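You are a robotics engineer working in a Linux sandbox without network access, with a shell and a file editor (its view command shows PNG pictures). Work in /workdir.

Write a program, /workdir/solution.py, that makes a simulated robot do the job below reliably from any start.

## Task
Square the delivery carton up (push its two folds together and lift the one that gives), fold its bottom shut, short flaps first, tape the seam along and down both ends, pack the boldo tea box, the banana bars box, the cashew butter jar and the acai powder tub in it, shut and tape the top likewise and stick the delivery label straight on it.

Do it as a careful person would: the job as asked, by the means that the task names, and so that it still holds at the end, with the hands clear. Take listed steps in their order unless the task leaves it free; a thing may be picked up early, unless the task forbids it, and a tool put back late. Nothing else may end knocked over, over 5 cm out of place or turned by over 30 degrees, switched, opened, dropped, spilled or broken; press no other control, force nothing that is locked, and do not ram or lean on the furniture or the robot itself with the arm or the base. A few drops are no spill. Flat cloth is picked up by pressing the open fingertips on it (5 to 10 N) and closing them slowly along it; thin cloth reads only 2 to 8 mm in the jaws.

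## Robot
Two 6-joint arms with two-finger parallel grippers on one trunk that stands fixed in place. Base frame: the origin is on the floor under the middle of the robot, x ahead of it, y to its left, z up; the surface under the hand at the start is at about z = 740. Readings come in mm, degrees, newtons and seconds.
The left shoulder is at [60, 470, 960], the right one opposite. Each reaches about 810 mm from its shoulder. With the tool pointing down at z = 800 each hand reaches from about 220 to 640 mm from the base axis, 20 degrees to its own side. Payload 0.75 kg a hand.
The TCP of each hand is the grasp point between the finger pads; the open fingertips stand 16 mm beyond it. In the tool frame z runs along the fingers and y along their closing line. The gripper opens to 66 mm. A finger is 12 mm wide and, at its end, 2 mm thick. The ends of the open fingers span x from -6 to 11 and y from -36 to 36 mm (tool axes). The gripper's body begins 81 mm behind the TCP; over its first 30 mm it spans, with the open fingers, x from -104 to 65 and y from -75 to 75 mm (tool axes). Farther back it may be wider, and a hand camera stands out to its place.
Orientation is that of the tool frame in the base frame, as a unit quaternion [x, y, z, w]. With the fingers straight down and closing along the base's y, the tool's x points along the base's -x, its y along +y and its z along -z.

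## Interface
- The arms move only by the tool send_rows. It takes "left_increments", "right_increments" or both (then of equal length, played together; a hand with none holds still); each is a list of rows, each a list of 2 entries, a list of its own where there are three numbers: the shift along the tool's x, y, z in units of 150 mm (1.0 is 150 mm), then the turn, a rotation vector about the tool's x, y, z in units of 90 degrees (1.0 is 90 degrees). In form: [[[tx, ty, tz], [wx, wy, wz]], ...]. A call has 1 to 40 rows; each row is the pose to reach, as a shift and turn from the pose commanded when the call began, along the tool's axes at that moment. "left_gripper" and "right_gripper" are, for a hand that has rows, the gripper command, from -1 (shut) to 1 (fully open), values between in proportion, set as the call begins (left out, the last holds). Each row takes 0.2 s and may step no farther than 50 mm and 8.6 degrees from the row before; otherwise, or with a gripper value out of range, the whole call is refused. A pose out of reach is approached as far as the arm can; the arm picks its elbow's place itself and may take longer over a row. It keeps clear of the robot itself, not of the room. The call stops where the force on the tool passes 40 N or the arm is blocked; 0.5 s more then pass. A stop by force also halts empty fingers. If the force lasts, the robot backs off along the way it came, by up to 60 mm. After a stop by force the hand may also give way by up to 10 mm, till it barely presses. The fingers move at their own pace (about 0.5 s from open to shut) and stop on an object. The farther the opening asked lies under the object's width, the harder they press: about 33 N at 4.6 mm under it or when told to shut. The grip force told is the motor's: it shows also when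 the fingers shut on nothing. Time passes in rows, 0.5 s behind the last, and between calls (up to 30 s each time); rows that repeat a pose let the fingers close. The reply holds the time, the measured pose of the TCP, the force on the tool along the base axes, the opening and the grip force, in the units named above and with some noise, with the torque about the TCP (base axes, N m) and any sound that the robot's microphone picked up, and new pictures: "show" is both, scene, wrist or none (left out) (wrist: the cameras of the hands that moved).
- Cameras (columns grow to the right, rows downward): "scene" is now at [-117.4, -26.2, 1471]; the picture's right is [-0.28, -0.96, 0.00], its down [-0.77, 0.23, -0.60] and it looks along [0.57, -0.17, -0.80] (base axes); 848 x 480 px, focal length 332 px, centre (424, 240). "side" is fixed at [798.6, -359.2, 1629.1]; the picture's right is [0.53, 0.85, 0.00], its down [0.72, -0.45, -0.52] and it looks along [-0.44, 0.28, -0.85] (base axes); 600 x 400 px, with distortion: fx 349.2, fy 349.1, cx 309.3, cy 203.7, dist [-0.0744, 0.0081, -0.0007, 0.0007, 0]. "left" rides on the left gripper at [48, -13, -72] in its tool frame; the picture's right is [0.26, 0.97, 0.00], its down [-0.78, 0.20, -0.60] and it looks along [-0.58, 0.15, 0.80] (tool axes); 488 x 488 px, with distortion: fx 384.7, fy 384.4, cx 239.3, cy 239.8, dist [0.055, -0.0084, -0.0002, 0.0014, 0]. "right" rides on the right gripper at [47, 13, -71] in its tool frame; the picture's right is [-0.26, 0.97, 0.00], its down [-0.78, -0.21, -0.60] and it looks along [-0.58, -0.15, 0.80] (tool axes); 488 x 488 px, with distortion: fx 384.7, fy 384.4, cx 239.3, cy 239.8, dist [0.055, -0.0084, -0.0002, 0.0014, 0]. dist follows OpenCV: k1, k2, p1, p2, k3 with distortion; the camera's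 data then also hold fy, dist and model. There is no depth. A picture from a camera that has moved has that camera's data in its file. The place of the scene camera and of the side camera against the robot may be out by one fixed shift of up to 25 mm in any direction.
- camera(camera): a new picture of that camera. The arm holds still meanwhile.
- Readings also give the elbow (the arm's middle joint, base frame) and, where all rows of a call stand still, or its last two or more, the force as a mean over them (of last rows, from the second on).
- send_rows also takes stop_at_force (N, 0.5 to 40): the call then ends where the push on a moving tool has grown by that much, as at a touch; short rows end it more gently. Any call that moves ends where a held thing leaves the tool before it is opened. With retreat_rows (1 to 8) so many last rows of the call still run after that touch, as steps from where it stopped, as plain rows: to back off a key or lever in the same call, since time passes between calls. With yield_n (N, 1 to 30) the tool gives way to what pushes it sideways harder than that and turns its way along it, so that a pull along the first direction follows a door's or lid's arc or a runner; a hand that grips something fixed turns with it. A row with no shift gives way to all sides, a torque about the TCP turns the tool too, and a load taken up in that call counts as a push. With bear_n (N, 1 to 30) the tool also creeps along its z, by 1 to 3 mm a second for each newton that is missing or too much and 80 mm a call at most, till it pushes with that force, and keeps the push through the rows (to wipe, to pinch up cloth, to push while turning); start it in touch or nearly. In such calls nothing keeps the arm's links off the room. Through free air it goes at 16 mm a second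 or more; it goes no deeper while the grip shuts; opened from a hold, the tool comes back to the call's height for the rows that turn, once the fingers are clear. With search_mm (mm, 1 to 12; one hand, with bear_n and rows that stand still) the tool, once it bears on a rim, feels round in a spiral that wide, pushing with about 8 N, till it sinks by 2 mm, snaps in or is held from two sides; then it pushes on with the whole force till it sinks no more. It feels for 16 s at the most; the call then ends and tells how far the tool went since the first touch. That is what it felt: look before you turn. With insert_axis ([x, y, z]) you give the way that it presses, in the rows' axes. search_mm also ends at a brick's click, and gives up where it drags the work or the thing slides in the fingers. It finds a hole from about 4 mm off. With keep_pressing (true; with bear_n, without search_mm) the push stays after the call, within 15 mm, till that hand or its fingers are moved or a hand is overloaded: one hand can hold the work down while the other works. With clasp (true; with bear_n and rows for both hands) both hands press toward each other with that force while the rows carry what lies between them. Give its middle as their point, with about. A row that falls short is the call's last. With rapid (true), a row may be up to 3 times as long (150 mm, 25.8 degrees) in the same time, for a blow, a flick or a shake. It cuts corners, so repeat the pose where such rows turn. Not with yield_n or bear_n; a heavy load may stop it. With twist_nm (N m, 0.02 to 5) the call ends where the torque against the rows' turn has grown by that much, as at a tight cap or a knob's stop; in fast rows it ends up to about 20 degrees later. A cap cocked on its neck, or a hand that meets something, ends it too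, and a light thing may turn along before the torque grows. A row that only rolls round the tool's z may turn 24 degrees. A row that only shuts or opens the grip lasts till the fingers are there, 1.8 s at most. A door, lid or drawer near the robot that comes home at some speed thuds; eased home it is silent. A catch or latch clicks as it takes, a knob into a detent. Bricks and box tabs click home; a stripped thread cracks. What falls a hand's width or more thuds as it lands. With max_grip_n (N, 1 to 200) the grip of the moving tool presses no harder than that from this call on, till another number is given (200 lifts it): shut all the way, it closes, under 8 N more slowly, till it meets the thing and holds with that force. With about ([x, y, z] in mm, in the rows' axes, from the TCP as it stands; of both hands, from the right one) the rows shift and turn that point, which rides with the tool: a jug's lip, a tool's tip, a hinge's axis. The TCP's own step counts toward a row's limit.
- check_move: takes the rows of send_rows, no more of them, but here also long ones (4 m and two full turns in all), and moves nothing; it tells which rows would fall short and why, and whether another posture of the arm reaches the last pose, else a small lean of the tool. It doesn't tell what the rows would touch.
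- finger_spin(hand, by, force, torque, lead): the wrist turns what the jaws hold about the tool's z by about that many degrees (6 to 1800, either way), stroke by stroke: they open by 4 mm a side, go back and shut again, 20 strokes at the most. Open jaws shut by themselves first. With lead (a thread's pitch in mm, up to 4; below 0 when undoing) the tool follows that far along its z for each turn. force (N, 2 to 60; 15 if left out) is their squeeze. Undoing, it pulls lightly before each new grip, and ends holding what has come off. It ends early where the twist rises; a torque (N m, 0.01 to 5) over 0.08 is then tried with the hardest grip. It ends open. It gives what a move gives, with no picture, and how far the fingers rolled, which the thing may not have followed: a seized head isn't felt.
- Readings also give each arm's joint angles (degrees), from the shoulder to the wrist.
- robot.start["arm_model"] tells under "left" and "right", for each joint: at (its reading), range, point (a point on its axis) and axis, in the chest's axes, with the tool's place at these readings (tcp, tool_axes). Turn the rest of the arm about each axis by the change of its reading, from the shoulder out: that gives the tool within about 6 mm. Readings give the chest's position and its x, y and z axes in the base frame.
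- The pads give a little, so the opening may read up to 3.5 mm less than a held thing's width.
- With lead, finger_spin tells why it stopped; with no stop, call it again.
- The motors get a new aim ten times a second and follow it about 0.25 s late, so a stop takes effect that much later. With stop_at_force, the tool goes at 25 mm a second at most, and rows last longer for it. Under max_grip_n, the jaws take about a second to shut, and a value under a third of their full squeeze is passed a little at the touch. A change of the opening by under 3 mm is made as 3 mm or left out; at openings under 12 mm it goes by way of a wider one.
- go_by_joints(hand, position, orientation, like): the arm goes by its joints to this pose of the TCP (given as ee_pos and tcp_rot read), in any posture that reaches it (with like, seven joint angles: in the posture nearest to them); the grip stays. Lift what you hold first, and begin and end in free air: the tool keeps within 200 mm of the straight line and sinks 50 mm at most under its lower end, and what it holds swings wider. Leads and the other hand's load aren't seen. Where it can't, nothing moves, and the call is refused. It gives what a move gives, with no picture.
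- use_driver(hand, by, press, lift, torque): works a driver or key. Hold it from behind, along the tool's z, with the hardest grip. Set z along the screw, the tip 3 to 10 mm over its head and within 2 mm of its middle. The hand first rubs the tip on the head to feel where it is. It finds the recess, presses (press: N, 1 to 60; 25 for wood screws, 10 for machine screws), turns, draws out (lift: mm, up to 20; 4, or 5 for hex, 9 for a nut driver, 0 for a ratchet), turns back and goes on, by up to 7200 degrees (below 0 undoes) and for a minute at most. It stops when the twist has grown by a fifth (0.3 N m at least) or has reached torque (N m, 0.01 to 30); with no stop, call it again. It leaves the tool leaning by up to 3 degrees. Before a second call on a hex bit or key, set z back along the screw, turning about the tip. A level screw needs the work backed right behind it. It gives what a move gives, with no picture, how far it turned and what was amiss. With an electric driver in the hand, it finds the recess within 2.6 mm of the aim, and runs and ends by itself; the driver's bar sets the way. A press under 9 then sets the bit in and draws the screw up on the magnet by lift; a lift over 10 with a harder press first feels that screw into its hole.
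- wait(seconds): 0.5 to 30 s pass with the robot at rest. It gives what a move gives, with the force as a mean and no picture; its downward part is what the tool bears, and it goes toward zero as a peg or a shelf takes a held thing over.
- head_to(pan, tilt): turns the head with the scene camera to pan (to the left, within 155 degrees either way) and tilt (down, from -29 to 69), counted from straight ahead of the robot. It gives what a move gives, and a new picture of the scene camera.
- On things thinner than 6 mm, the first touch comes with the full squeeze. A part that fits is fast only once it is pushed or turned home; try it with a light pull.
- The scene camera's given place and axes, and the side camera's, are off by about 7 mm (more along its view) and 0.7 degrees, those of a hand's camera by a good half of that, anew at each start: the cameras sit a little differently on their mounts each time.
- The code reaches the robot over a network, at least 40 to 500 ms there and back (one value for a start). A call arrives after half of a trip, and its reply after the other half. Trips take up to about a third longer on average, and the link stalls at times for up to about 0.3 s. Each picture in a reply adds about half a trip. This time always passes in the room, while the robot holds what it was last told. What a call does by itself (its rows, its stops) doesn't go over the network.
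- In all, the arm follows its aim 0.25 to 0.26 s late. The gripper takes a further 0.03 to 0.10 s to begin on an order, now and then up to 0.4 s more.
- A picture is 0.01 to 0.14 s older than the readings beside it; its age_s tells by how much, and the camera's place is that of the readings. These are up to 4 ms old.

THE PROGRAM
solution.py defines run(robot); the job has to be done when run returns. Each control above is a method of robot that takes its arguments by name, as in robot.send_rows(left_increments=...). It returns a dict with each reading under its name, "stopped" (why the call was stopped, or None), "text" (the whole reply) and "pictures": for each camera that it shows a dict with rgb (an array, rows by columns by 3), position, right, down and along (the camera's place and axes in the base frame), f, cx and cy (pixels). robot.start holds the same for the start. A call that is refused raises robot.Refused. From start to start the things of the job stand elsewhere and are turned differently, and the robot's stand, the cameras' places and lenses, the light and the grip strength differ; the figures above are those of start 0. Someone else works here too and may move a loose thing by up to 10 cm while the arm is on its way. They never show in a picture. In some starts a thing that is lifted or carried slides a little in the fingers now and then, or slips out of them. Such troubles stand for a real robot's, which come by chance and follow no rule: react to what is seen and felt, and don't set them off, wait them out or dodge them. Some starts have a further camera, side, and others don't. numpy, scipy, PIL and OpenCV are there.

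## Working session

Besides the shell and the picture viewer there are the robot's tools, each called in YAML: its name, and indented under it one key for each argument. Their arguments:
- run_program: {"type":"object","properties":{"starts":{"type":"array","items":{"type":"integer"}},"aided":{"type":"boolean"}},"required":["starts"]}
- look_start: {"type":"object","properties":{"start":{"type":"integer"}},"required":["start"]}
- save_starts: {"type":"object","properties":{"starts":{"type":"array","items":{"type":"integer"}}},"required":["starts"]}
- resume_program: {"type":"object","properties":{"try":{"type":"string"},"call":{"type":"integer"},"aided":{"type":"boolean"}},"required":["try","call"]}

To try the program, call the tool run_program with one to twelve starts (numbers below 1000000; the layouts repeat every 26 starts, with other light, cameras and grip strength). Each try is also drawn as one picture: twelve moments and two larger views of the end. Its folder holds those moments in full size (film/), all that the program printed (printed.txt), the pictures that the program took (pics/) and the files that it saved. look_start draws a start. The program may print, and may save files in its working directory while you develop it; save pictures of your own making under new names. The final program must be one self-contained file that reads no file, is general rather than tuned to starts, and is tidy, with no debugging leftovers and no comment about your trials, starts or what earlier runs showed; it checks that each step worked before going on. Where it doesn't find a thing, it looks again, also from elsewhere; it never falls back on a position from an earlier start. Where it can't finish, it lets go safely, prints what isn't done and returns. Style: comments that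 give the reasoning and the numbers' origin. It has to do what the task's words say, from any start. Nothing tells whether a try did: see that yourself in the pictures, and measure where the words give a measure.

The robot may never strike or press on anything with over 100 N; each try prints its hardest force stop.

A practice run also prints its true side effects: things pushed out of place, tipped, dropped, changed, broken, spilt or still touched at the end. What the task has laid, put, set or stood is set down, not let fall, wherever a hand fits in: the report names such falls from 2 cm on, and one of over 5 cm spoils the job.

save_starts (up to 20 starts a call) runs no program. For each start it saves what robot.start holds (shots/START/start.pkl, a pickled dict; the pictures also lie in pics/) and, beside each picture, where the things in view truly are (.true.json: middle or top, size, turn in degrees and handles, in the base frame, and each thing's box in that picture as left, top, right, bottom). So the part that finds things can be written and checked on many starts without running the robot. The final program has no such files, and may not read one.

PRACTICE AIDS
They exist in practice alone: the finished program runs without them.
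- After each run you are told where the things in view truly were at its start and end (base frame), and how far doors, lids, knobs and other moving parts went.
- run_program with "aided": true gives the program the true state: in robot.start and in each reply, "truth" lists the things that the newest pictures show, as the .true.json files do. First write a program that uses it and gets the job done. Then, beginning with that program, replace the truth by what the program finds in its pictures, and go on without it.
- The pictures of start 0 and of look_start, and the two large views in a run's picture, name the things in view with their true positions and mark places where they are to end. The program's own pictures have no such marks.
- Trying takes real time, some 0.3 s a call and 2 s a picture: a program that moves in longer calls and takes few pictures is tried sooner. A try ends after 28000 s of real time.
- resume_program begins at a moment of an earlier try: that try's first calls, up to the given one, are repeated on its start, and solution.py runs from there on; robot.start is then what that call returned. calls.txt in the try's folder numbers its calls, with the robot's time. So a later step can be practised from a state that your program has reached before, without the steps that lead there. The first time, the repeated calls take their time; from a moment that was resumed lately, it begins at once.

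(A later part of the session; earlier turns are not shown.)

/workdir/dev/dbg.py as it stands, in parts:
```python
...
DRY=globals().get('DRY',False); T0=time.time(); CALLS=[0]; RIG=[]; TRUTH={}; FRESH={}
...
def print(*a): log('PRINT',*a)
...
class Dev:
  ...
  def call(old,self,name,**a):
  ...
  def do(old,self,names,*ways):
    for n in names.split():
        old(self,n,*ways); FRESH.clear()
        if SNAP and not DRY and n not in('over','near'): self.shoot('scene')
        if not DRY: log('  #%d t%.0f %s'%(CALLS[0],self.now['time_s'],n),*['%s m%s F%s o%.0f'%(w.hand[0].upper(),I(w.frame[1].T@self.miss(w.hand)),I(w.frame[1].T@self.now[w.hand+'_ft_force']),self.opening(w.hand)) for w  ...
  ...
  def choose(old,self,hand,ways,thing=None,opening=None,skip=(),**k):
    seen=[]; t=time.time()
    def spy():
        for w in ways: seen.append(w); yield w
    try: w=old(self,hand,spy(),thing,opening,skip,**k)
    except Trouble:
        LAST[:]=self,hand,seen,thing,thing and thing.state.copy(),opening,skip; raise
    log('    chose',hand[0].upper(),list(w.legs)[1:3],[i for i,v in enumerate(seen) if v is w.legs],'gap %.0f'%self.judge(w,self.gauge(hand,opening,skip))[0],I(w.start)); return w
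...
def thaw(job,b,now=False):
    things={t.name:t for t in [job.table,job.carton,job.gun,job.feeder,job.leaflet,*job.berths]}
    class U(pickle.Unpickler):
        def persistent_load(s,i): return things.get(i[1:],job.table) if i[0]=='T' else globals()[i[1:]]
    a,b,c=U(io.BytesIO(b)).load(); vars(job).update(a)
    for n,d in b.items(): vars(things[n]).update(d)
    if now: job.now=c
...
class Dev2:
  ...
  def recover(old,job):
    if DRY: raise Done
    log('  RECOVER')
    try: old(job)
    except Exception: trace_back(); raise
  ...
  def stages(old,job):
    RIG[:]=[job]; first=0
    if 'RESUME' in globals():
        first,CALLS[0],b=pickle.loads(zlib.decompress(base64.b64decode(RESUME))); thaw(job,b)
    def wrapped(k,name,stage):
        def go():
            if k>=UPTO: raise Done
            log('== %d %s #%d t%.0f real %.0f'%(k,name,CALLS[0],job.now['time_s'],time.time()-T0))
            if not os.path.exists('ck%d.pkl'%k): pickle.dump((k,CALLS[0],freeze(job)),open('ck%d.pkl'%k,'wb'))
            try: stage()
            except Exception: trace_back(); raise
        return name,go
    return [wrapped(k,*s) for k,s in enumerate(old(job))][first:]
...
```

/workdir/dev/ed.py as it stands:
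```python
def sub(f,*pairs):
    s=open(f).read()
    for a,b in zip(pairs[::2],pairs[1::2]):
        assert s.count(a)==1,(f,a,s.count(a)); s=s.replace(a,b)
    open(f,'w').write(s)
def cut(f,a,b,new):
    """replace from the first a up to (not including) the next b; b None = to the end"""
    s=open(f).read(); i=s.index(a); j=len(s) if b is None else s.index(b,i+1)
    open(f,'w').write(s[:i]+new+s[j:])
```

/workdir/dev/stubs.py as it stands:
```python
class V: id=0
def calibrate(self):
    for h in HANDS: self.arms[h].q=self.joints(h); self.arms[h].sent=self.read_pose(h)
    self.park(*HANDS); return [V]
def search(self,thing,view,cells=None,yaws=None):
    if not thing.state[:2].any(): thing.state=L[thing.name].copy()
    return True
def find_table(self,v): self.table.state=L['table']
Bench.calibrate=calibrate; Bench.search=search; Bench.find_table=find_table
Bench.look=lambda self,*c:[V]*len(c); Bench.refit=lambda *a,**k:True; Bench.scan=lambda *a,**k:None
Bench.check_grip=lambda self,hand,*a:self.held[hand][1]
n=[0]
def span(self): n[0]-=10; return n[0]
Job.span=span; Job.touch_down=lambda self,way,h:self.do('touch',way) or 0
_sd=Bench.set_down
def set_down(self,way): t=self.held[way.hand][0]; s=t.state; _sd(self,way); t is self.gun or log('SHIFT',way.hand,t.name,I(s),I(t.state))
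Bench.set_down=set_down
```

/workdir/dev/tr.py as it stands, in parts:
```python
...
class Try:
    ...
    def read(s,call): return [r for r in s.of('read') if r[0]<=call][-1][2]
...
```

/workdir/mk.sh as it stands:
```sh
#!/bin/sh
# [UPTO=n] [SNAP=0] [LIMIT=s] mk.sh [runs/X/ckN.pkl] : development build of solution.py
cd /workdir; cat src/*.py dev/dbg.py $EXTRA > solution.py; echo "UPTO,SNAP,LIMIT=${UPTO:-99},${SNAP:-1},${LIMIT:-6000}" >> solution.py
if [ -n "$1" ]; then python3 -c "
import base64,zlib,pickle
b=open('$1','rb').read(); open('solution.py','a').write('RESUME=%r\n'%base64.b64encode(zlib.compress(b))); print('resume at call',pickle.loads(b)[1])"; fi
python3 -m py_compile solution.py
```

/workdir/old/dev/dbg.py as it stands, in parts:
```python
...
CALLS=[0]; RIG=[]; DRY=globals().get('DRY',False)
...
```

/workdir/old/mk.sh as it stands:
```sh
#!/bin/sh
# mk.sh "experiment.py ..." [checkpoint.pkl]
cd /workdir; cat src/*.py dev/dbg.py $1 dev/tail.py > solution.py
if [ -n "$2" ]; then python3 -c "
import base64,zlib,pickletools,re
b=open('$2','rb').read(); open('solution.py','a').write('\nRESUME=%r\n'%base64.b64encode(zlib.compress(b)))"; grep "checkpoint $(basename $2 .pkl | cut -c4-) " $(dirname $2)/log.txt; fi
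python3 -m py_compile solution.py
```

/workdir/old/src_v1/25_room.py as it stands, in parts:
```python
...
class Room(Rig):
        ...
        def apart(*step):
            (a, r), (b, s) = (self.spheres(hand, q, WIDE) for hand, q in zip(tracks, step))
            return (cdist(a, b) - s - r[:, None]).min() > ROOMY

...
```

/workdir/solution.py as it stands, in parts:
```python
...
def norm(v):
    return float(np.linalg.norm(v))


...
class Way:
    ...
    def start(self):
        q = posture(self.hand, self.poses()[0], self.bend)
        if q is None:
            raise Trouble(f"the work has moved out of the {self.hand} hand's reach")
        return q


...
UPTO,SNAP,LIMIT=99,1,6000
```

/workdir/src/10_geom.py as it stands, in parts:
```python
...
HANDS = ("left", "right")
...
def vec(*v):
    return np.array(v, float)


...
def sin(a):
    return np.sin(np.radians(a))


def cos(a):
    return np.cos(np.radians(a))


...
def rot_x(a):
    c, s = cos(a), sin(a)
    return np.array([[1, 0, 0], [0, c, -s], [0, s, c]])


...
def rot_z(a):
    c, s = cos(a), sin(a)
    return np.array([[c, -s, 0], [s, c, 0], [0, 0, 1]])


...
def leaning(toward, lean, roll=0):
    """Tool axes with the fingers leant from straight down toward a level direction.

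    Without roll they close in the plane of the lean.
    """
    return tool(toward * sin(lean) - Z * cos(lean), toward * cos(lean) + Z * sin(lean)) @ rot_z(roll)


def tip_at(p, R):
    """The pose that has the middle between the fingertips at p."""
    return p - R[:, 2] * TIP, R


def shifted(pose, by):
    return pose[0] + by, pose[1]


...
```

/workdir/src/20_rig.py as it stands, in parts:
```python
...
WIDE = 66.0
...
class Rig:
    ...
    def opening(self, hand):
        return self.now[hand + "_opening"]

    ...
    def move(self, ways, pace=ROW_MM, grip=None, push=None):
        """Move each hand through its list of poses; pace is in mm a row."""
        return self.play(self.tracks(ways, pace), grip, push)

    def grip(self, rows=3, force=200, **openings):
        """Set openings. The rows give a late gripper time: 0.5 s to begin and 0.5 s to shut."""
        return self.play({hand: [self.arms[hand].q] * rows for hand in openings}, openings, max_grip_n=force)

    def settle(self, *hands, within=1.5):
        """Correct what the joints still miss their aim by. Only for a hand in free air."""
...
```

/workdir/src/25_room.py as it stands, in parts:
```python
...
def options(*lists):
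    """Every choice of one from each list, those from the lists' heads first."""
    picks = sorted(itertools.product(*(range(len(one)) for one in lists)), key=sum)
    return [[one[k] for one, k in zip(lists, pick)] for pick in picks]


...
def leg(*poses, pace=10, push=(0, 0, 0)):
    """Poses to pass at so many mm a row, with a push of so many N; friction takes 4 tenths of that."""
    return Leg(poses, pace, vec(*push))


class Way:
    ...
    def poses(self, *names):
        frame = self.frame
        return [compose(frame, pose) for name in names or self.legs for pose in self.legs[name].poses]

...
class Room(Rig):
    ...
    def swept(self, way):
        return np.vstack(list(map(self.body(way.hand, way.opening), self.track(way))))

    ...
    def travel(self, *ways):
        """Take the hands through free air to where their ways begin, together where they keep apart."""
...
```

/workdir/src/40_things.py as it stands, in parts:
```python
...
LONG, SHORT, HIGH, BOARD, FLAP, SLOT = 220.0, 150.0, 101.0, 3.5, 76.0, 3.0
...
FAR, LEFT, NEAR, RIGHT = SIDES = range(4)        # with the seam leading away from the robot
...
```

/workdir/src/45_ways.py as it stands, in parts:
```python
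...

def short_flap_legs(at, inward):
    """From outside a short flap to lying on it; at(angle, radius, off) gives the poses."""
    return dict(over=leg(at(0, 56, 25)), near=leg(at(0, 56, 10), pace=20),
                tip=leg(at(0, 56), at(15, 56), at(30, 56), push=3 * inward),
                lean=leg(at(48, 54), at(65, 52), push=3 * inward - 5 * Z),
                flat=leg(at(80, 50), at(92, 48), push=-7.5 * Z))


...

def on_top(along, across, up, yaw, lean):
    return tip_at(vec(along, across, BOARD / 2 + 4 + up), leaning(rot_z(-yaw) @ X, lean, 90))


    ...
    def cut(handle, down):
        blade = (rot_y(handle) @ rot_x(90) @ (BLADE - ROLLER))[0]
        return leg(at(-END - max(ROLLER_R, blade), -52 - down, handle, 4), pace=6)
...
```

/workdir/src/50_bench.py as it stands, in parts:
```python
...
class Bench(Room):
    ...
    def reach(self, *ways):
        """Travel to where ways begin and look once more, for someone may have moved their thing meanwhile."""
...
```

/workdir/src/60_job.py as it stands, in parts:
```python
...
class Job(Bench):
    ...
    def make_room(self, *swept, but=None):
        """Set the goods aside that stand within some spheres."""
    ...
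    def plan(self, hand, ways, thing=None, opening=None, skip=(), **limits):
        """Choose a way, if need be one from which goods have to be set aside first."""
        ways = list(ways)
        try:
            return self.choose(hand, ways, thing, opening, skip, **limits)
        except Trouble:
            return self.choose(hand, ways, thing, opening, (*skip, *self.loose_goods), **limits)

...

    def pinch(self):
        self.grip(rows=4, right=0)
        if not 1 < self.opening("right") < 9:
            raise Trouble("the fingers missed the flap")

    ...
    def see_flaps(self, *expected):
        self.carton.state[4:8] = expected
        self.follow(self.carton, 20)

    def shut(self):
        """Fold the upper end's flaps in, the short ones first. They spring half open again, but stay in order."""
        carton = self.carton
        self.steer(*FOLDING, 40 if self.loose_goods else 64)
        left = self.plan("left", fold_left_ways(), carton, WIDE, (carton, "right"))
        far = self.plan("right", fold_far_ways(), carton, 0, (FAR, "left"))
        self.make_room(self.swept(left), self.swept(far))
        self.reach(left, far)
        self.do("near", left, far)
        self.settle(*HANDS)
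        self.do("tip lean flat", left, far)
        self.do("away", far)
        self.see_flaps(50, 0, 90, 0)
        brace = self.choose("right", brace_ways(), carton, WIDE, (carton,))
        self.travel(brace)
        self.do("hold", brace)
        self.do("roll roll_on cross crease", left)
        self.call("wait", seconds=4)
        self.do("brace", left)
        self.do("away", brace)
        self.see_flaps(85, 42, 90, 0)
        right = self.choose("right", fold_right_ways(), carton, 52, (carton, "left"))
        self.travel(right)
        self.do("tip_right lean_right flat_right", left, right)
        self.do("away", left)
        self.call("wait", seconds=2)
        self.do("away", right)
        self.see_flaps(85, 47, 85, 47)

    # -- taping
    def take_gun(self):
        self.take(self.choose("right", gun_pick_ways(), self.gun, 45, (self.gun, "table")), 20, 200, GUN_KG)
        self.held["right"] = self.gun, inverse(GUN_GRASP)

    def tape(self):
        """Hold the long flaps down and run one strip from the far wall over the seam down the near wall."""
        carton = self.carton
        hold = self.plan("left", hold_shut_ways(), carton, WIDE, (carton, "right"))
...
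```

```bash
cd /workdir && cat old/dev/f2.py; ls runs/075_start2 runs/075_start2/film; sed -n 136,148p runs/075_start2/calls.txt | cut -c1-220
```

```text
def overfold(rig,C,e):
    n=np.cross(Z,e); C=C+e*4; P=lambda s,z:C+e*s+Z*z
    V=lambda a,dz=0:tip_at(P(107-26+150*cos(a),5+150*sin(a)+dz),leaning(-e,0))
    rig.go('right',[V(a) for a in (90,100,115,128,135)],pace=15,push=-6*Z,show='scene'); tsum(rig.now); rep(rig,'right')
    rig.call('wait',seconds=10)
    rig.go('right',[V(120),V(105),V(90)],pace=12,push=-4*Z)
    rig.go('right',[V(90,10),V(90,50)],pace=[2,20],show='scene'); tsum(rig.now)
def flip(rig):
    C,e=(vec(425,-167,740),-Y) if DRY else true_front(); n=np.cross(Z,e); a=87 if DRY else TRUTH['delivery carton left wall']['now']
    P=lambda s,z:C+e*s+Z*z
    M=P(75*cos(a),78.5); A=np.column_stack([e,Z,-n]); rig.boxes['carton']=carton_boxes(M,A)
    g=P(75*cos(a),5.2+150*sin(a))-n*84; ways=[]
    for az in(20,10,0,30):
        for up in(Z,-Z):
            R=tool(rot_z(az)@n-0.1*Z,up); w=[tip_at(g-n*55,tool(rot_z(az)@n-0.4*Z,up)),tip_at(g,R)]
            for t,yaw,z in((0,0,110),(30,0,165),(60,-20,175),(90,-55,165),(90,-112,155),(89,-112,126)):
                T=rot_z(yaw)@turn(-e*t); w.append(tip_at(vec(*(M[:2]+(vec(435,-125)-M[:2])*t/90),740+z)+T@(g-M),T@R))
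            ways.append(w)
    w=rig.choose('right',ways,40,('carton',))
    rig.travel(right=w,grip=dict(right=40)); rig.go('right',w[1],pace=20); rig.grip(right=0,rows=4)
    rig.go('right',w[2:],pace=[25]*5+[8])
    rig.grip(right=40); rig.go('right',shifted(w[-1],80*Z),show='scene'); tsum(rig.now)
    return true_stand(old=(vec(442,-122,866),rot_z(-19)))
def astride_ways(M,A,opening=45,leans=(45,52,38,60)):
    ways=[]
    for lean,roll in itertools.product(leans,(90,-90)):
        R=leaning(A[:,0],lean,roll); Rb=turn(A[:,0]*-8)@R
        def short(a,r,off=0,out=9):
            H,F=flap_frame(M,A,2,a); return tip_at(H+F@vec(BOARD+4+off,0,r)+A[:,1]*(SHORT/2+BOARD+out-opening/2),R if a<70 else Rb)
        def long(a,off=0,up=0):
            H,F=flap_frame(M,A,1,a); return tip_at(H+F@vec(BOARD/2+off,0,54)-A[:,0]*85-A[:,1]*opening/2+Z*4,R)
        ways.append([short(0,-15,25,-30),short(0,-15,2,-30),short(0,-15,12,-30),short(0,58,12)]+[short(a,r) for a,r in((0,58),(15,58),(30,56),(48,52),(65,46),(80,40))]+[short(98,38,0,2),long(0,2)]+[long(a) for a in(15,30,45,60,75,90)])
    return ways
def far_ways(M,A,opening=44,deep=47):
    ways=[]
    for y,tilt,lean,roll in itertools.product((30,20,38),(15,22,8),(0,8),(0,180)):
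        H=flap_frame(M,A,0,0)[0]
        def at(x,z,t,l):
            R=turn(A[:,0]*t)@leaning(A[:,0],l); return tip_at(H+A@vec(x,y,z)+R[:,1]*(opening/2+2),R@rot_z(roll))
        ways.append([at(20,95,35,lean+8),at(16,58,30,lean+5),at(3,58,30,lean+5),at(-18,54,26,lean),at(-33,42,22,lean),at(-36,22,tilt,lean),at(-36,0,tilt,0),at(-38,-15,tilt,0),at(-41,-deep,tilt,0)])
    return ways
def shorts(rig,S):
    set_boxes(rig,*S,(0,0,0,0)); e=S[1][:,0]
    L=rig.choose('left',astride_ways(*S),45,('flap0','flap1','flap2','flap3','carton','right'))
    R=rig.choose('right',far_ways(*S),44,('flap0','carton','left'),least=0)
    rig.travel(left=L,right=R,grip=dict(left=45,right=44))
    rig.move(left=L[1],right=R[1],pace=20)
    step(rig,'a',('left bottom',25),right=R[2:5],left=[L[1]]*3,pace=10,push=dict(right=-8*e,left=8*e))
    step(rig,'a2',('left bottom',80),right=R[5:7],left=[L[1]]*2,pace=10,push=dict(right=-6*Z))
    step(rig,'b',('left bottom',120),right=R[7:],left=L[2:4],pace=15)
    step(rig,'c',('right bottom',15),left=L[4:8],right=[R[-1]]*4,pace=10,push=dict(right=-7*e-6*Z,left=11*e))
    step(rig,'d',('right bottom',84),left=L[8:11],right=[R[-1]]*3,pace=10,push=dict(left=-8*Z,right=-6*Z))
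    rig.call('wait',seconds=4)
    rig.go('right',R[7:2:-1]+[R[0]],pace=20,show='scene'); tsum(rig.now)
    S=true_stand(old=S); set_boxes(rig,*S,(80,0,90,0))
    return S,L
def longs(rig,S,L):
    L=astride_ways(*S)[1][6:]
    n=S[1][:,1]
    R=rig.choose('right',vee_ways(*S,3,-72,90,r0=62,opening=52),52,('flap3','flap2','flap0','carton','left'))
    rig.travel(right=R,grip=dict(right=52))
    step(rig,'e',('back bottom',15),right=R[1:4],left=[L[4]]*3,pace=10,push=dict(right=10*n,left=-7*n))
    step(rig,'e2',('back bottom',35),right=R[4:6],left=[L[4]]*2,pace=10,push=dict(right=5*n-8*Z,left=-3*n))
    step(rig,'f',('back bottom',80),right=R[6:],left=[L[4]]*2,pace=10,push=dict(right=-14*Z))
    save('three',rig,S=S)
    rig.go('left',L[5],pace=20)
    step(rig,'g',('front bottom',15),left=L[6:9],right=[R[-1]]*3,pace=10,push=dict(left=-10*n,right=6*n-14*Z))
    step(rig,'h',('front bottom',80),left=L[9:],right=[R[-1]]*3,pace=10,push=dict(left=-16*Z,right=-10*Z))
    rig.go('right',shifted(R[-1],-60*R[-1][1][:,2]),show='scene'); tsum(rig.now); S=true_stand(old=S); set_boxes(rig,*S,(90,)*4)
    return S
runs/075_start2:
calls.txt
ck0.pkl
ck1.pkl
ck2.pkl
ck3.pkl
end.pkl
film
film.png
log.txt
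pics
printed.txt
solution.py
trace.pkl

runs/075_start2/film:
00_0s.png
01_69s.png
02_142s.png
03_204s.png
04_238s.png
05_261s.png
06_291s.png
07_346s.png
08_392s.png
09_411s.png
10_446s.png
11_464s.png
136 273.1 s camera
137 276.0 s send_rows
138 277.1 s send_rows
139 277.3 s camera
140 277.6 s camera
141 283.9 s send_rows
142 285.2 s go_by_joints
143 286.9 s send_rows
144 290.7 s send_rows
145 290.9 s camera
146 291.2 s camera
147 291.5 s camera
148 293.7 s send_rows
```

```bash
cd /workdir
cd dev && python3 - <<'EOF'
from ed import *
cut('../src/45_ways.py','def short_flap_legs','def on_top','''def on_flap(side, place, angle, radius, off=0):
    """A point on a flap's outer face, or so far off it; place: where along its crease."""
    out = rot_z(90 * side) @ X
    crease = out * SHORT / 2 + place * X if side in (LEFT, RIGHT) else out * LONG / 2 + place * Y - BOARD * Z
    return crease + radius * (Z * cos(angle) - out * sin(angle)) + (BOARD + off) * (out * cos(angle) + Z * sin(angle))


def fold_legs(at, side, last):
    """A pad's edge folds a flap; at(angle, radius) gives the poses.

    It creeps toward the crease, so that its friction presses the carton on the table instead of shoving it.
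    """
    inward, stiff = -rot_z(90 * side) @ X, 1.5 if side in (LEFT, RIGHT) else 1
    return dict(near=leg(at(0, 66, 8), pace=15),
                tip=leg(at(0, 66), at(15, 62), at(30, 57), pace=8, push=stiff * (1.5 * inward - 3 * Z)),
                lean=leg(at(48, 53), at(65, 51), push=stiff * (inward - 7 * Z)),
                flat=leg(at(80, 50), at(last, 50), push=stiff * -10 * Z))


PUSH_LINE = 18.0  # both short flaps are pushed on this line left of the seam, so that the carton does not turn


def fold_near_ways():
    """Open by 36, the lower finger folds the near flap; the upper one passes over its edge."""
    for yaw, lean, flip in options((4, 10, 18), (48, 54, 42), (0, 180)):
        R = leaning(rot_z(-yaw) @ X, lean)

        def at(*where):
            return tip_at(on_flap(NEAR, PUSH_LINE, *where) + 18 * R[:, 1], R @ rot_z(flip))
        yield dict(over=leg(at(0, 66, 25)), **fold_legs(at, NEAR, 96),
                   away=leg(*(shifted(at(96, 50), by) for by in ((-10, 0, 20), (-75, 0, 50))), pace=25))


def fold_far_ways():
    """Open by 44 and astride the far flap, the outer finger draws it in."""
    for tilt, lean in options((20, 12, 26), (5, 10, 16)):
        def at(angle, *where):
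            R = rot_x(tilt + 10 * cos(angle)) @ leaning(X, lean)
            return tip_at(on_flap(FAR, PUSH_LINE, angle, *where) - 22 * R[:, 1], R)
        yield dict(over=leg(at(0, 100, 18)), **fold_legs(at, FAR, 104), away=leg(at(75, 52), at(50, 52, 45), pace=20))


def hold_shorts_ways():
    """Wide open, one hand keeps both short flaps down, though they end 68 mm apart.

    It leans: the lower finger presses the far flap down, slips off its edge into the gap and
    holds it with its back, while the upper fingertip comes to stand on the near flap.
    """
    for across, tilt in options((-40, -35, -44), (0, -3, 4)):
        def at(along, up, lean=20):
            R = rot_x(tilt) @ leaning(-X, lean)
            return tip_at(vec(along, across, up) + WIDE / 2 * R[:, 1], R @ rot_z(180))
        yield dict(over=leg(at(60, 62, 8)), press=leg(at(62, 34, 12), at(52, 12, 17), at(42, -2), push=-4 * Z),
                   hold=leg(at(31, -3), at(10, -27), pace=8, push=-12 * Z),
                   away=leg(at(20, 5), at(35, 70, 10), pace=25))


def fold_left_ways():
    """Wide open, the upper finger folds the left flap; the lower one ends beside the wall and backs it."""
    for slant, along, flip in options((42, 48, 35), (-45, -60), (0, 180)):
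        R = rot_x(-25) @ leaning(X, slant, 90)

        def at(*where):
            return tip_at(on_flap(LEFT, along, *where) - np.sign(R[2, 1]) * WIDE / 2 * R[:, 1], R @ rot_z(flip))
        yield dict(over=leg(at(0, 62, 28)), near=leg(at(0, 62, 12), pace=15),
                   tip=leg(at(0, 62, 3), at(15, 62, 3), at(30, 62, 3), push=(0, -4, -2)),
                   lean=leg(at(45, 61, 3), at(60, 59, 3), push=(0, -4, -7)),
                   flat=leg(at(75, 56, 3), at(90, 54, 3), push=(0, -1, -22)),
                   away=leg(at(70, 54, 5), at(45, 54, 30), pace=20))


def fold_right_ways():
    """Open by 36, the lower finger folds the right flap."""
    for lean, yaw, flip in options((42, 48, 35), (0, -10, 10), (0, 180)):
        R = leaning(rot_z(yaw) @ Y, lean)

        def at(*where):
            return tip_at(on_flap(RIGHT, -25, *where) + 18 * R[:, 1], R @ rot_z(flip))
        yield dict(over=leg(at(0, 66, 28)), **fold_legs(at, RIGHT, 90), away=leg(at(70, 50, 3), at(40, 50, 35), pace=20))


''')
cut('../src/60_job.py','        left = self.plan("left", fold_left_ways()','    # -- taping','''        near = self.plan("left", fold_near_ways(), carton, 36, (NEAR, "right"))
        far = self.plan("right", fold_far_ways(), carton, 44, (FAR, "left"))
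        self.make_room(self.swept(near), self.swept(far))
        self.reach(near, far)
        self.do("near", near, far)
        self.settle(*HANDS)
        self.do("tip lean flat", near, far)
        self.do("away", far)
        self.see_flaps(54, 0, 94, 0)
        hold = self.choose("right", hold_shorts_ways(), carton, WIDE, (FAR, NEAR), least=-3)
        self.move(dict(right=hold.poses("over")), 25, dict(right=WIDE))
        self.settle("right")
        self.do("press hold", hold)
        self.do("away", near)
        self.see_flaps(90, 0, 90, 0)
        left = self.choose("left", fold_left_ways(), carton, WIDE, (carton,))
        self.travel(left)
        self.do("near", left)
        self.settle("left")
        self.do("tip lean flat", left)
        self.do("away", hold)
        self.see_flaps(90, 90, 90, 0)
        right = self.choose("right", fold_right_ways(), carton, 36, (carton,))
        self.travel(right)
        self.do("near", right)
        self.settle("right")
        self.do("tip lean flat", right)
        self.call("wait", seconds=4)
        self.do("away", left, right)
        self.see_flaps(85, 50, 85, 50)

''')
EOF
cd .. && UPTO=11 ./mk.sh && ./dry.py 0 5 && grep -A12 'shut the' /tmp/dry/0/log.txt | cut -c1-150
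```

```text
0: == 3 shut the bottom #52 t134 real 6 shifts 2 |   EXC sol.Trouble: the right hand has no room or reach for its next move < choose:609 < choose:2176 < plan:1771 < shut:1921 < go:2229
  WHY right ['over', 'near', 'tip', 'lean', 'flat', 'away'] 10 reachable of 9 [-1.  1.  1.  1.  2.  3.]
    [ over[55] near[45] tip[45,41,35] lean[28,21] flat[14,3] away[16,51]
    {'carton': -1}
END #52 t134 real 6
5: == 3 shut the bottom #56 t138 real 5 shifts 2 (same) < choose:609 < choose:2176 < plan:1771 < shut:1921 < go:2229
== 3 shut the bottom #52 t134 real 6
    chose L ['near', 'tip'] [1] gap 13 [74,24,80,-44,47,156]
  EXC sol.Trouble: the right hand has no room or reach for its next move < choose:609 < choose:2176 < plan:1771 < shut:1921 < go:2229
  WHY right ['over', 'near', 'tip', 'lean', 'flat', 'away'] 10 reachable of 9 [-1.  1.  1.  1.  2.  3.]
    [ over[55] near[45] tip[45,41,35] lean[28,21] flat[14,3] away[16,51]
    {'carton': -1}
END #52 t134 real 6
```

```bash
cd /workdir/dev && python3 - <<'EOF'
from ed import *
sub('../src/45_ways.py','options((20, 12, 26), (5, 10, 16))','options((14, 20, 8), (5, 10, 16))','tilt + 10 * cos(angle)','tilt + 16 * cos(angle)')
EOF
cd .. && UPTO=11 ./mk.sh && ./dry.py 0 5 && grep -A8 'shut the' /tmp/dry/0/log.txt | cut -c1-150
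```

```text
0: == 3 shut the bottom #52 t134 real 5 shifts 2 |   EXC sol.Trouble: the right hand has no room or reach for its next move < choose:609 < choose:2176 < plan:1771 < shut:1921 < go:2229
  WHY right ['over', 'near', 'tip', 'lean', 'flat', 'away'] 9 reachable of 9 [-1. -1. -1.  2.  2.  2.]
    [ over[55] near[51] tip[51,49,42] lean[35,27] flat[20,2] away[23,51]
    {'carton': -1}
END #52 t134 real 6
5: == 3 shut the bottom #56 t138 real 5 shifts 2 (same) < choose:609 < choose:2176 < plan:1771 < shut:1921 < go:2229
== 3 shut the bottom #52 t134 real 5
    chose L ['near', 'tip'] [1] gap 13 [74,24,80,-44,47,156]
  EXC sol.Trouble: the right hand has no room or reach for its next move < choose:609 < choose:2176 < plan:1771 < shut:1921 < go:2229
  WHY right ['over', 'near', 'tip', 'lean', 'flat', 'away'] 9 reachable of 9 [-1. -1. -1.  2.  2.  2.]
    [ over[55] near[51] tip[51,49,42] lean[35,27] flat[20,2] away[23,51]
    {'carton': -1}
END #52 t134 real 6
```

```bash
cd /workdir/dev && python3 - <<'EOF'
from ed import *
sub('../src/60_job.py','carton, 44, (FAR, "left"))','carton, 44, (FAR, NEAR, "left"), least=-3)')
EOF
cd .. && UPTO=11 ./mk.sh && ./dry.py 0 5 && grep -A8 'shut the' /tmp/dry/0/log.txt | cut -c1-150
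```

```text
0: == 10 shut the top #232 t539 real 15 shifts 5 | END #267 t621 real 17
5: == 10 shut the top #244 t564 real 17 shifts 6 | END #276 t637 real 19
== 3 shut the bottom #52 t134 real 5
    chose L ['near', 'tip'] [1] gap 13 [74,24,80,-44,47,156]
    chose R ['near', 'tip'] [0] gap 2 [28,21,73,15,59,141]
    chose R ['press', 'hold'] [1] gap 11 [35,29,61,6,97,152]
    chose L ['near', 'tip'] [1] gap 33 [49,22,89,6,22,27]
    chose R ['near', 'tip'] [0] gap 26 [29,-12,124,37,38,32]
== 4 tape the bottom #79 t195 real 7
    chose L ['near', 'press'] [0] gap 49 [65,37,58,150,-38,39]
    chose R ['down', 'up'] [0] gap 45 [-22,20,107,0,54,145]
--
== 10 shut the top #232 t539 real 15
    chose R ['pinch', 'slide'] [0] gap 64 [20,3,107,0,70,-133]
    chose L ['near', 'tip'] [1] gap 13 [74,29,87,126,-39,-11]
    chose R ['near', 'tip'] [2] gap 2 [26,22,88,26,40,129]
    chose R ['press', 'hold'] [1] gap 11 [35,30,72,6,84,151]
    chose L ['near', 'tip'] [9] gap 33 [47,29,89,20,22,12]
    chose R ['near', 'tip'] [5] gap 24 [26,-2,129,57,36,1]
END #267 t621 real 17
```

```bash
cd /workdir && cat > mk.sh <<'EOF'
#!/bin/sh
# [UPTO=n] [SNAP=0] [LIMIT=s] mk.sh [runs/X/ckN.pkl ...] : development build of solution.py
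cd /workdir; cat src/*.py dev/dbg.py $EXTRA > solution.py; echo "UPTO,SNAP,LIMIT=${UPTO:-99},${SNAP:-1},${LIMIT:-6000}" >> solution.py
if [ -n "$1" ]; then python3 -c "
import base64,zlib,pickle,sys
B=[open(f,'rb').read() for f in sys.argv[1:]]; open('solution.py','a').write('RESUME=%r\n'%base64.b64encode(zlib.compress(pickle.dumps(B)))); print('resume at calls',[pickle.loads(b)[1] for b in B])" "$@"; fi
python3 -m py_compile solution.py
EOF
cd dev && python3 - <<'EOF'
from ed import *
sub('dbg.py','first,CALLS[0],b=pickle.loads(zlib.decompress(base64.b64decode(RESUME))); thaw(job,b)',
'''first,CALLS[0],b=min(map(pickle.loads,pickle.loads(zlib.decompress(base64.b64decode(RESUME)))),key=lambda c:thaw(job,c[2],True) or sum(norm(vec(*job.now[h+'_joint angles'])-job.robot.start[h+'_joint angles']) for h in HANDS))
        thaw(job,b); job.now=job.robot.start''')
EOF
cd .. && UPTO=4 LIMIT=900 ./mk.sh runs/075_start5/ck3.pkl runs/075_start0/ck3.pkl
```

```text
resume at calls [176, 160]
```

resume_program:
  try: "075_start5"
  call: 176
  aided: true

```text
start 5: the program ran to its end; ended at 376 s after 53 calls; force stops 0; side effects: none; picture: runs/076_start5/film.png
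truly, at the start (base frame, mm): boldo tea box middle [361.0, 120.0, 770.0], turned -33.0 degrees; delivery carton inside top [377.0, -218.0, 818.0], turned -69.0 degrees; banana bars box middle [484.0, 0.0, 761.0], turned 174.0 degrees; cashew butter jar middle [399.0, 293.0, 773.0], turned 91.0 degrees; acai powder tub middle [469.0, 193.0, 777.0], turned 145.0 degrees; delivery label middle [596.0, 134.0, 815.0], turned -77.0 degrees; delivery carton left bottom flap middle [327.0, -200.0, 748.0], turned to 0.0 degrees (shut 90.0, open 0.0); delivery carton left wall middle [407.0, -170.0, 748.0], turned to 2.0 degrees (shut 90.0, open 0.0); delivery carton front bottom flap middle [336.0, -234.0, 742.0], turned to 0.0 degrees (shut 90.0, open 0.0); delivery carton left top flap middle [486.0, -139.0, 748.0], turned to 0.0 degrees (shut 90.0, open 0.0); delivery carton front top flap middle [502.0, -171.0, 742.0], turned to 0.0 degrees (shut 90.0, open 0.0); delivery carton back bottom flap middle [389.0, -374.0, 751.0], turned to 0.0 degrees (shut 90.0, open 0.0); delivery carton back wall middle [473.0, -343.0, 751.0], turned to 178.0 degrees (shut 90.0, open 0.0); delivery carton back top flap middle [556.0, -311.0, 751.0], turned to 0.0 degrees (shut 90.0, open 0.0); label feeder middle [621.0, 140.0, 777.0], turned -77.0 degrees
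truly, at the end (base frame, mm): boldo tea box middle [379.0, 370.0, 770.0], turned 8.0 degrees; delivery carton inside top [439.0, -169.0, 911.0], turned 166.0 degrees; banana bars box middle [560.0, 347.0, 761.0], turned 142.0 degrees; cashew butter jar middle [399.0, 293.0, 773.0], turned 91.0 degrees; delivery label middle [596.0, 134.0, 815.0], turned -77.0 degrees; delivery carton back bottom flap middle [415.0, -243.0, 955.0], turned to -1.3 degrees (shut 90.0, open 0.0); delivery carton back wall middle [415.0, -242.0, 866.0], turned to 92.4 degrees (shut 90.0, open 0.0); delivery carton left bottom flap middle [515.0, -186.0, 936.0], turned to 54.2 degrees (shut 90.0, open 0.0); delivery carton right wall middle [328.0, -142.0, 866.0], turned to 87.6 degrees (shut 90.0, open 0.0); delivery carton front bottom flap middle [457.0, -95.0, 955.0], turned to 1.1 degrees (shut 90.0, open 0.0); delivery carton back top flap middle [416.0, -241.0, 778.0], turned to 1.5 degrees (shut 90.0, open 0.0)
truly, parts that move: delivery carton left bottom flap turns from 90 (shut) to 0 (open) degrees: 0 at the start, 0 to 106.5 on the way, 54.2 at the end; delivery carton left wall turns from 90 (shut) to 0 (open) degrees: 2 at the start, 2 to 135 on the way, 87.6 at the end; delivery carton front bottom flap turns from 90 (shut) to 0 (open) degrees: 0 at the start, 0 to 9.9 on the way, 1.1 at the end; delivery carton left top flap turns from 90 (shut) to 0 (open) degrees: 0 at the start, 0 to 0 on the way, 0 at the end; delivery carton front top flap turns from 90 (shut) to 0 (open) degrees: 0 at the start, -1 to 3.1 on the way, -0.9 at the end; delivery carton back bottom flap turns from 90 (shut) to 0 (open) degrees: 0 at the start, -2.4 to 0 on the way, -1.3 at the end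; delivery carton back wall turns from 90 (shut) to 0 (open) degrees: 178 at the start, 45 to 178 on the way, 92.4 at the end; delivery carton back top flap turns from 90 (shut) to 0 (open) degrees: 0 at the start, -0.8 to 4 on the way, 1.5 at the end
```

```bash
cd /workdir; ./lg 5 '== 3' 42
```

```text
--- /workdir/runs/076_start5
== 3 shut the bottom #176 t309 real 525
    see carton [181, 182, 183] 0.42 [433,-126,914,-25,-1,0,-2,-1,0] d[0,0,0,0,-1,0,0,1,0]
  #184 t322 over L m[0,2,-1] F[-7,8,0] o36 R m[-1,0,-1] F[1,0,2] o44 
  #186 t324 near L m[-1,-3,0] F[-8,9,-1] o36 R m[0,-1,1] F[10,13,1] o44 
  #190 t328 tip L m[-9,-10,-2] F[-14,9,1] o36 R m[12,-4,6] F[11,11,5] o45 C[471,-60,866] y155 t90 W88 B:17,19,0,-1 
  #192 t329 lean L m[-8,-11,2] F[-9,5,5] o36 R m[9,-6,-1] F[-2,-8,2] o45 C[473,-60,866] y155 t90 W87 B:60,54,0,-1 
  #194 t331 flat L m[-6,-5,-7] F[-1,-1,7] o36 R m[4,-4,-3] F[-5,-11,1] o44 C[473,-59,866] y155 t90 W87 B:106,104,0,-1 
  #196 t333 away R m[-2,-2,1] F[0,1,-6] o44 C[474,-58,866] y155 t90 W88 B:54,104,0,-1 T:?,0,3,? 
    see carton [197] 0.55 [432,-125,914,-25,53,-1,96,0,0] d[-1,1,0,0,-1,-1,2,0,0]
  #202 t339 press R m[6,0,-2] F[2,3,6] o66 C[474,-58,866] y155 t90 W88 B:93,105,0,-1 
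  #204 t341 hold R m[0,1,-6] F[7,14,1] o66 C[474,-58,866] y155 t90 W88 B:93,105,0,-1 
  #206 t342 away L m[0,-2,1] F[8,-10,-2] o36 C[473,-56,866] y154 t90 W88 B:92,98,0,-1 
    see carton [207] 0.58 [432,-124,914,-26,90,0,94,0,0] d[0,1,0,0,0,0,4,0,0]
  #211 t354 near L m[1,0,1] F[-9,5,-1] o66 
  #213 t356 tip L m[2,4,3] F[-9,8,3] o66 C[469,-70,866] y157 t90 W87 B:89,98,9,-1 T:?,0,?,4 
  #215 t357 lean L m[0,1,-5] F[-4,5,4] o66 C[456,-92,866] y166 t90 W87 B:83,98,4,-1 
  #217 t359 flat L m[-10,8,-33] F[0,-1,5] o66 C[456,-93,866] y166 t90 W87 B:83,98,1,-1 T:?,0,-1,? 
  #219 t361 away R m[2,-1,1] F[0,1,-6] o66 C[458,-94,866] y166 t90 W87 B:54,62,1,-1 
    see carton [220] -0.06 [432,-124,914,-26,90,90,90,0,0] NO
  EXC Trouble: the carton is not where it should be < follow:1550 < see_flaps:1914 < shut:1941 < go:2230
  RECOVER
    see leaflet [223] 0.55 [713,-233,735,5] d[-1,0,0,0]
    see tape gun [223] 0.70 [437,-627,764,-6] d[0,0,0,0]
    see label feeder [223] 0.55 [615,140,737,13] d[0,0,0,0]
    see cashew butter jar [223] 0.58 [394,293,738,0] d[0,0,0,0]
    see acai powder tub [223] 0.53 [465,195,737,0] d[0,0,0,0]
    see boldo tea box [223] 0.57 [375,373,738,8] d[0,0,0,1]
    see banana bars box [223] 0.50 [557,349,736,-37] d[1,0,0,0]
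    see carton [223] -0.03 [432,-124,914,-26,90,90,90,0,0] NO
    see carton [223] 0.37 [963,100,914,-90,90,90,90,0,0] d[531,224,0,-64,0,0,0,0,0]
== 3 shut the bottom #223 t367 real 684
  EXC Trouble: the right hand has no room or reach for its next move < choose:609 < choose:2176 < plan:1771 < steer:1899 < shut:1919 < go:2230
  WHY right ['over', 'pinch', 'slide', 'away'] 0 reachable of 16 []
    [('over', 1038), ('pinch', 1025), ('slide', 876), ('slide', 735), ('slide', 601), '[0,77,-114]', '[0,88,-114]']
    [('over', 1038), ('pinch', 1025), ('slide', 876), ('slide', 735), ('slide', 601), ('slide', 476), ('away', 504)]
  RECOVER
    see leaflet [224] 0.51 [712,-234,735,5] d[0,0,0,0]
    see tape gun [224] 0.70 [437,-627,764,-6] d[0,0,0,0]
    see label feeder [224] 0.55 [615,140,737,13] d[0,0,0,0]
    see cashew butter jar [224] 0.58 [394,293,738,0] d[0,0,0,0]
    see acai powder tub [224] 0.53 [465,195,737,0] d[0,0,0,0]
    see boldo tea box [224] 0.56 [375,373,738,8] d[0,0,0,0]
```

```bash
cd /workdir
cd dev && python3 - <<'EOF'
from ed import *
sub('../src/45_ways.py','def fold_left_ways','''def break_left_ways():
    """A fresh crease takes 0.4 N m, and a push that hard would shove the carton; a pinch on the flap's end just turns it."""
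    for slant, flip in options((68, 62, 74), (0, 180)):
        def at(angle, back=0):
            R = rot_x(angle) @ leaning(X, slant, 90 + flip)
            return tip_at(on_flap(LEFT, -82, angle, 56, -BOARD / 2) - back * R[:, 2], R)
        yield dict(over=leg(at(0, 50)), pinch=leg(at(0), pace=15), turn=leg(*map(at, (15, 30, 45, 60, 74)), push=-8 * Z),
                   back=leg(at(55), at(36)), away=leg(at(36, 50), pace=20))


def fold_left_ways''',
'''        yield dict(over=leg(at(0, 62, 28)), near=leg(at(0, 62, 12), pace=15),
                   tip=leg(at(0, 62, 3), at(15, 62, 3), at(30, 62, 3), push=(0, -4, -2)),
                   lean=leg(at(45, 61, 3), at(60, 59, 3), push=(0, -4, -7)),
                   flat=leg(at(75, 56, 3), at(90, 54, 3), push=(0, -1, -22)),
''','''        yield dict(over=leg(at(30, 62, 25)), down=leg(at(30, 62, 3), at(45, 61, 3), at(60, 59, 3), push=(0, -3, -7)),
                   near=leg(at(75, 56, 3), at(90, 54, 3), push=(0, -1, -24)),
                   tip=leg(push=(0, -6, -24)), lean=leg(push=(0, -3, -24)), flat=leg(push=-20 * Z),
''')
sub('../src/60_job.py','''        left = self.choose("left", fold_left_ways(), carton, WIDE, (carton,))
        self.travel(left)
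        self.do("near", left)
        self.settle("left")
        self.do("tip lean flat", left)
''','''        pinch = self.choose("left", break_left_ways(), carton, 30, (LEFT,), least=-3)
        self.travel(pinch)
        self.pinch(pinch)
        self.do("turn back", pinch)
        self.grip(left=30)
        self.do("away", pinch)
        self.see_flaps(90, 34, 90, 0)
        left = self.choose("left", fold_left_ways(), carton, WIDE, (carton,))
        self.travel(left)
        self.do("down near", left)
''','''        self.do("tip lean flat", right)
''','''        self.do("tip lean flat", left, right)
''','''    def pinch(self):
        self.grip(rows=4, right=0)
        if not 1 < self.opening("right") < 9:''','''    def pinch(self, way):
        self.do("pinch", way)
        self.grip(rows=4, **{way.hand: 0})
        if not 1 < self.opening(way.hand) < 9:''')
s=open('../src/60_job.py').read()
import re
s=re.sub(r'self.do\("pinch", way\)\n +self.pinch\(\)','self.pinch(way)',s); open('../src/60_job.py','w').write(s)
sub('dbg.py',"    if DRY: raise Done\n","    if DRY or globals().get('ONCE'): raise Done\n")
EOF
cd .. && echo 'ONCE=1' > dev/once.py && UPTO=11 ./mk.sh && ./dry.py 0 5 && grep -A7 'shut the' /tmp/dry/0/log.txt | cut -c1-150; EXTRA=dev/once.py UPTO=4 LIMIT=900 ./mk.sh runs/075_start5/ck3.pkl runs/075_start0/ck3.pkl
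```

```text
0: == 3 shut the bottom #52 t134 real 5 shifts 2 |   EXC sol.Trouble: the left hand has no room or reach for its next move < choose:609 < choose:2189 < shut:1943 < go:2243
  WHY left ['over', 'pinch', 'turn', 'back', 'away'] 12 reachable of 6 [-7. -7. -7. -7. -7. -7.]
    [ over[65] pinch[50] turn[43,32,19,4,-7] back[9,27] away[49]
    {'carton': -7}
END #66 t166 real 7
5: == 3 shut the bottom #56 t138 real 5 shifts 2 (same) s next move < choose:609 < choose:2189 < shut:1943 < go:2243
== 3 shut the bottom #52 t134 real 5
    chose L ['near', 'tip'] [1] gap 13 [74,24,80,-44,47,156]
    chose R ['near', 'tip'] [0] gap 2 [28,21,73,15,59,141]
    chose R ['press', 'hold'] [1] gap 11 [35,29,61,6,97,152]
  EXC sol.Trouble: the left hand has no room or reach for its next move < choose:609 < choose:2189 < shut:1943 < go:2243
  WHY left ['over', 'pinch', 'turn', 'back', 'away'] 12 reachable of 6 [-7. -7. -7. -7. -7. -7.]
    [ over[65] pinch[50] turn[43,32,19,4,-7] back[9,27] away[49]
    {'carton': -7}
resume at calls [176, 160]
```

```bash
cd /workdir && sed -i 's/carton, 30, (LEFT,), least=-3)/carton, 30, (carton,))/' src/60_job.py && UPTO=11 ./mk.sh && ./dry.py 0 5 && grep -A7 'shut the' /tmp/dry/0/log.txt | cut -c1-150; EXTRA=dev/once.py UPTO=4 LIMIT=900 ./mk.sh runs/075_start5/ck3.pkl runs/075_start0/ck3.pkl
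```

```text
0: == 10 shut the top #236 t552 real 15 shifts 5 | END #276 t645 real 17
5: == 10 shut the top #250 t577 real 15 shifts 6 | END #287 t663 real 17
== 3 shut the bottom #52 t134 real 5
    chose L ['near', 'tip'] [1] gap 13 [74,24,80,-44,47,156]
    chose R ['near', 'tip'] [0] gap 2 [28,21,73,15,59,141]
    chose R ['press', 'hold'] [1] gap 11 [35,29,61,6,97,152]
    chose L ['pinch', 'turn'] [1] gap 40 [74,17,104,-91,43,113]
    chose L ['down', 'near'] [1] gap 33 [53,24,84,-2,24,37]
    chose R ['near', 'tip'] [0] gap 26 [29,-12,124,37,38,32]
== 4 tape the bottom #84 t207 real 7
--
== 10 shut the top #236 t552 real 15
    chose R ['pinch', 'slide'] [0] gap 64 [20,3,107,0,70,-133]
    chose L ['near', 'tip'] [1] gap 13 [74,29,87,126,-39,-11]
    chose R ['near', 'tip'] [2] gap 2 [26,22,88,26,40,129]
    chose R ['press', 'hold'] [1] gap 11 [35,30,72,6,84,151]
    chose L ['pinch', 'turn'] [3] gap 9 [73,24,104,89,-39,-63]
    chose L ['down', 'near'] [7] gap 33 [51,31,84,11,23,-156]
    chose R ['near', 'tip'] [5] gap 24 [26,-2,129,57,36,1]
resume at calls [176, 160]
```

resume_program:
  try: "075_start5"
  call: 176
  aided: true

```text
start 5: the program ran to its end; ended at 389 s after 67 calls; force stops 0; side effects: none; picture: runs/077_start5/film.png
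truly, at the start (base frame, mm): boldo tea box middle [361.0, 120.0, 770.0], turned -33.0 degrees; delivery carton inside top [377.0, -218.0, 818.0], turned -69.0 degrees; banana bars box middle [484.0, 0.0, 761.0], turned 174.0 degrees; cashew butter jar middle [399.0, 293.0, 773.0], turned 91.0 degrees; acai powder tub middle [469.0, 193.0, 777.0], turned 145.0 degrees; delivery label middle [596.0, 134.0, 815.0], turned -77.0 degrees; delivery carton left bottom flap middle [327.0, -200.0, 748.0], turned to 0.0 degrees (shut 90.0, open 0.0); delivery carton left wall middle [407.0, -170.0, 748.0], turned to 2.0 degrees (shut 90.0, open 0.0); delivery carton front bottom flap middle [336.0, -234.0, 742.0], turned to 0.0 degrees (shut 90.0, open 0.0); delivery carton left top flap middle [486.0, -139.0, 748.0], turned to 0.0 degrees (shut 90.0, open 0.0); delivery carton front top flap middle [502.0, -171.0, 742.0], turned to 0.0 degrees (shut 90.0, open 0.0); delivery carton back bottom flap middle [389.0, -374.0, 751.0], turned to 0.0 degrees (shut 90.0, open 0.0); delivery carton back wall middle [473.0, -343.0, 751.0], turned to 178.0 degrees (shut 90.0, open 0.0); delivery carton back top flap middle [556.0, -311.0, 751.0], turned to 0.0 degrees (shut 90.0, open 0.0); label feeder middle [621.0, 140.0, 777.0], turned -77.0 degrees
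truly, at the end (base frame, mm): delivery carton middle [474.0, -56.0, 866.0], turned 154.0 degrees; boldo tea box middle [379.0, 370.0, 770.0], turned 8.0 degrees; banana bars box middle [560.0, 347.0, 761.0], turned 142.0 degrees; cashew butter jar middle [399.0, 293.0, 773.0], turned 91.0 degrees; delivery label middle [596.0, 134.0, 815.0], turned -77.0 degrees; delivery carton back bottom flap middle [418.0, -167.0, 941.0], turned to 50.6 degrees (shut 90.0, open 0.0); delivery carton front bottom flap middle [460.0, -83.0, 941.0], turned to 52.0 degrees (shut 90.0, open 0.0); delivery carton right bottom flap middle [373.0, -93.0, 915.0], turned to 87.6 degrees (shut 90.0, open 0.0); delivery carton back wall middle [405.0, -193.0, 866.0], turned to 90.8 degrees (shut 90.0, open 0.0); delivery carton left bottom flap middle [506.0, -156.0, 915.0], turned to 87.6 degrees (shut 90.0, open 0.0); delivery carton right wall middle [339.0, -76.0, 866.0], turned to 89.2 degrees (shut 90.0, open 0.0); delivery carton left wall middle [540.0, -173.0, 866.0], turned to 89.2 degrees (shut 90.0, open 0.0); delivery carton front top flap middle [473.0, -56.0, 778.0], turned to 1.2 degrees (shut 90.0, open 0.0); delivery carton right top flap middle [339.0, -75.0, 782.0], turned to 0.0 degrees (shut 90.0, open 0.0); delivery carton back top flap middle [405.0, -194.0, 778.0], turned to -0.7 degrees (shut 90.0, open 0.0); label feeder middle [621.0, 140.0, 777.0], turned -77.0 degrees
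truly, parts that move: delivery carton left bottom flap turns from 90 (shut) to 0 (open) degrees: 0 at the start, 0 to 104.1 on the way, 87.6 at the end; delivery carton left wall turns from 90 (shut) to 0 (open) degrees: 2 at the start, 2 to 89.5 on the way, 89.2 at the end; delivery carton front bottom flap turns from 90 (shut) to 0 (open) degrees: 0 at the start, -0.3 to 90.3 on the way, 52 at the end; delivery carton left top flap turns from 90 (shut) to 0 (open) degrees: 0 at the start, 0 to 0 on the way, 0 at the end; delivery carton front top flap turns from 90 (shut) to 0 (open) degrees: 0 at the start, -1.7 to 3.2 on the way, 1.2 at the end; delivery carton back bottom flap turns from 90 (shut) to 0 (open) degrees: 0 at the start, -1.3 to 90.3 on the way, 50.6 at the end; delivery carton back wall turns from 90 (shut) to 0 (open) degrees: 178 at the start, 90.5 to 178 on the way, 90.8 at the end; delivery carton back top flap turns from 90 (shut) to 0 (open) degrees: 0 at the start, -1.2 to 1.9 on the way, -0.7 at the end
```

```bash
cd /workdir; ./lg 5 ' hold R' 42
```

```text
--- /workdir/runs/077_start5
  #202 t339 hold R m[-2,0,-4] F[8,15,1] o66 C[474,-58,866] y154 t90 W88 B:91,104,0,-1 T:?,0,?,-1 
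  #204 t341 away L m[0,-3,1] F[9,-9,-1] o36 C[474,-56,866] y154 t90 W89 B:90,96,0,-1 T:?,0,?,-1 
    see carton [205] 0.57 [433,-125,914,-26,89,-1,94,-1,0] d[0,1,0,-1,-1,-1,4,-1,0]
  #208 t346 pinch L m[1,2,-1] F[-7,6,2] o30 C[474,-56,866] y154 t90 W89 B:90,96,0,-1 T:?,0,?,-1 
  #211 t350 turn L m[2,2,-1] F[-6,9,6] o2 C[475,-56,866] y154 t90 W89 B:90,96,72,-1 T:?,0,?,-1 
  #213 t353 back L m[0,1,-1] F[9,-9,0] o2 C[473,-55,866] y154 t90 W89 B:89,96,35,-1 T:?,0,?,-1 
  #216 t355 away L m[0,0,-1] F[8,-10,-3] o30 C[473,-55,866] y154 t90 W89 B:89,96,35,-1 T:?,0,?,-1 
    see carton [217] 0.57 [432,-123,914,-25,89,34,92,0,0] d[0,1,0,1,-1,0,2,0,0]
  #222 t365 down L m[-1,3,-6] F[-7,7,4] o66 C[473,-56,866] y154 t90 W89 B:89,96,60,-1 
  #223 t366 near L m[-4,2,-6] F[-2,2,18] o66 
  #225 t368 away R m[0,-3,1] F[1,0,-5] o66 C[472,-59,866] y154 t90 W89 B:90,90,90,-1 T:?,0,-1,? 
    see carton [226] 0.53 [432,-126,914,-26,89,88,91,-1,0] d[-1,-3,0,-1,-1,-2,1,-1,0]
  #228 t374 near R m[-1,-1,-2] F[-4,-8,-1] o36 
  #231 t376 tip L m[-3,2,-6] F[-2,3,16] o66 R m[4,-5,-3] F[-3,-15,3] o36 C[474,-54,866] y154 t90 W89 B:90,90,90,20 T:?,0,2,? 
  #233 t378 lean L m[-3,2,-6] F[-3,4,16] o66 R m[3,-1,-1] F[-1,-6,8] o36 C[474,-54,866] y154 t90 W89 B:90,90,90,62 T:?,0,2,? 
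  #235 t379 flat L m[-3,1,-6] F[-1,2,14] o66 R m[2,-3,0] F[3,0,14] o35 C[474,-55,866] y154 t90 W89 B:90,90,90,90 T:?,0,2,? 
  #238 t386 away L m[-1,2,1] F[11,-6,-1] o66 R m[0,0,-1] F[5,9,-1] o36 C[474,-56,866] y154 t90 W89 B:87,87,52,50 T:?,0,1,? 
    see carton [239] 0.56 [434,-124,914,-26,85,50,87,49,0] d[2,2,0,0,0,0,2,-1,0]
END #239 t386 real 190
```

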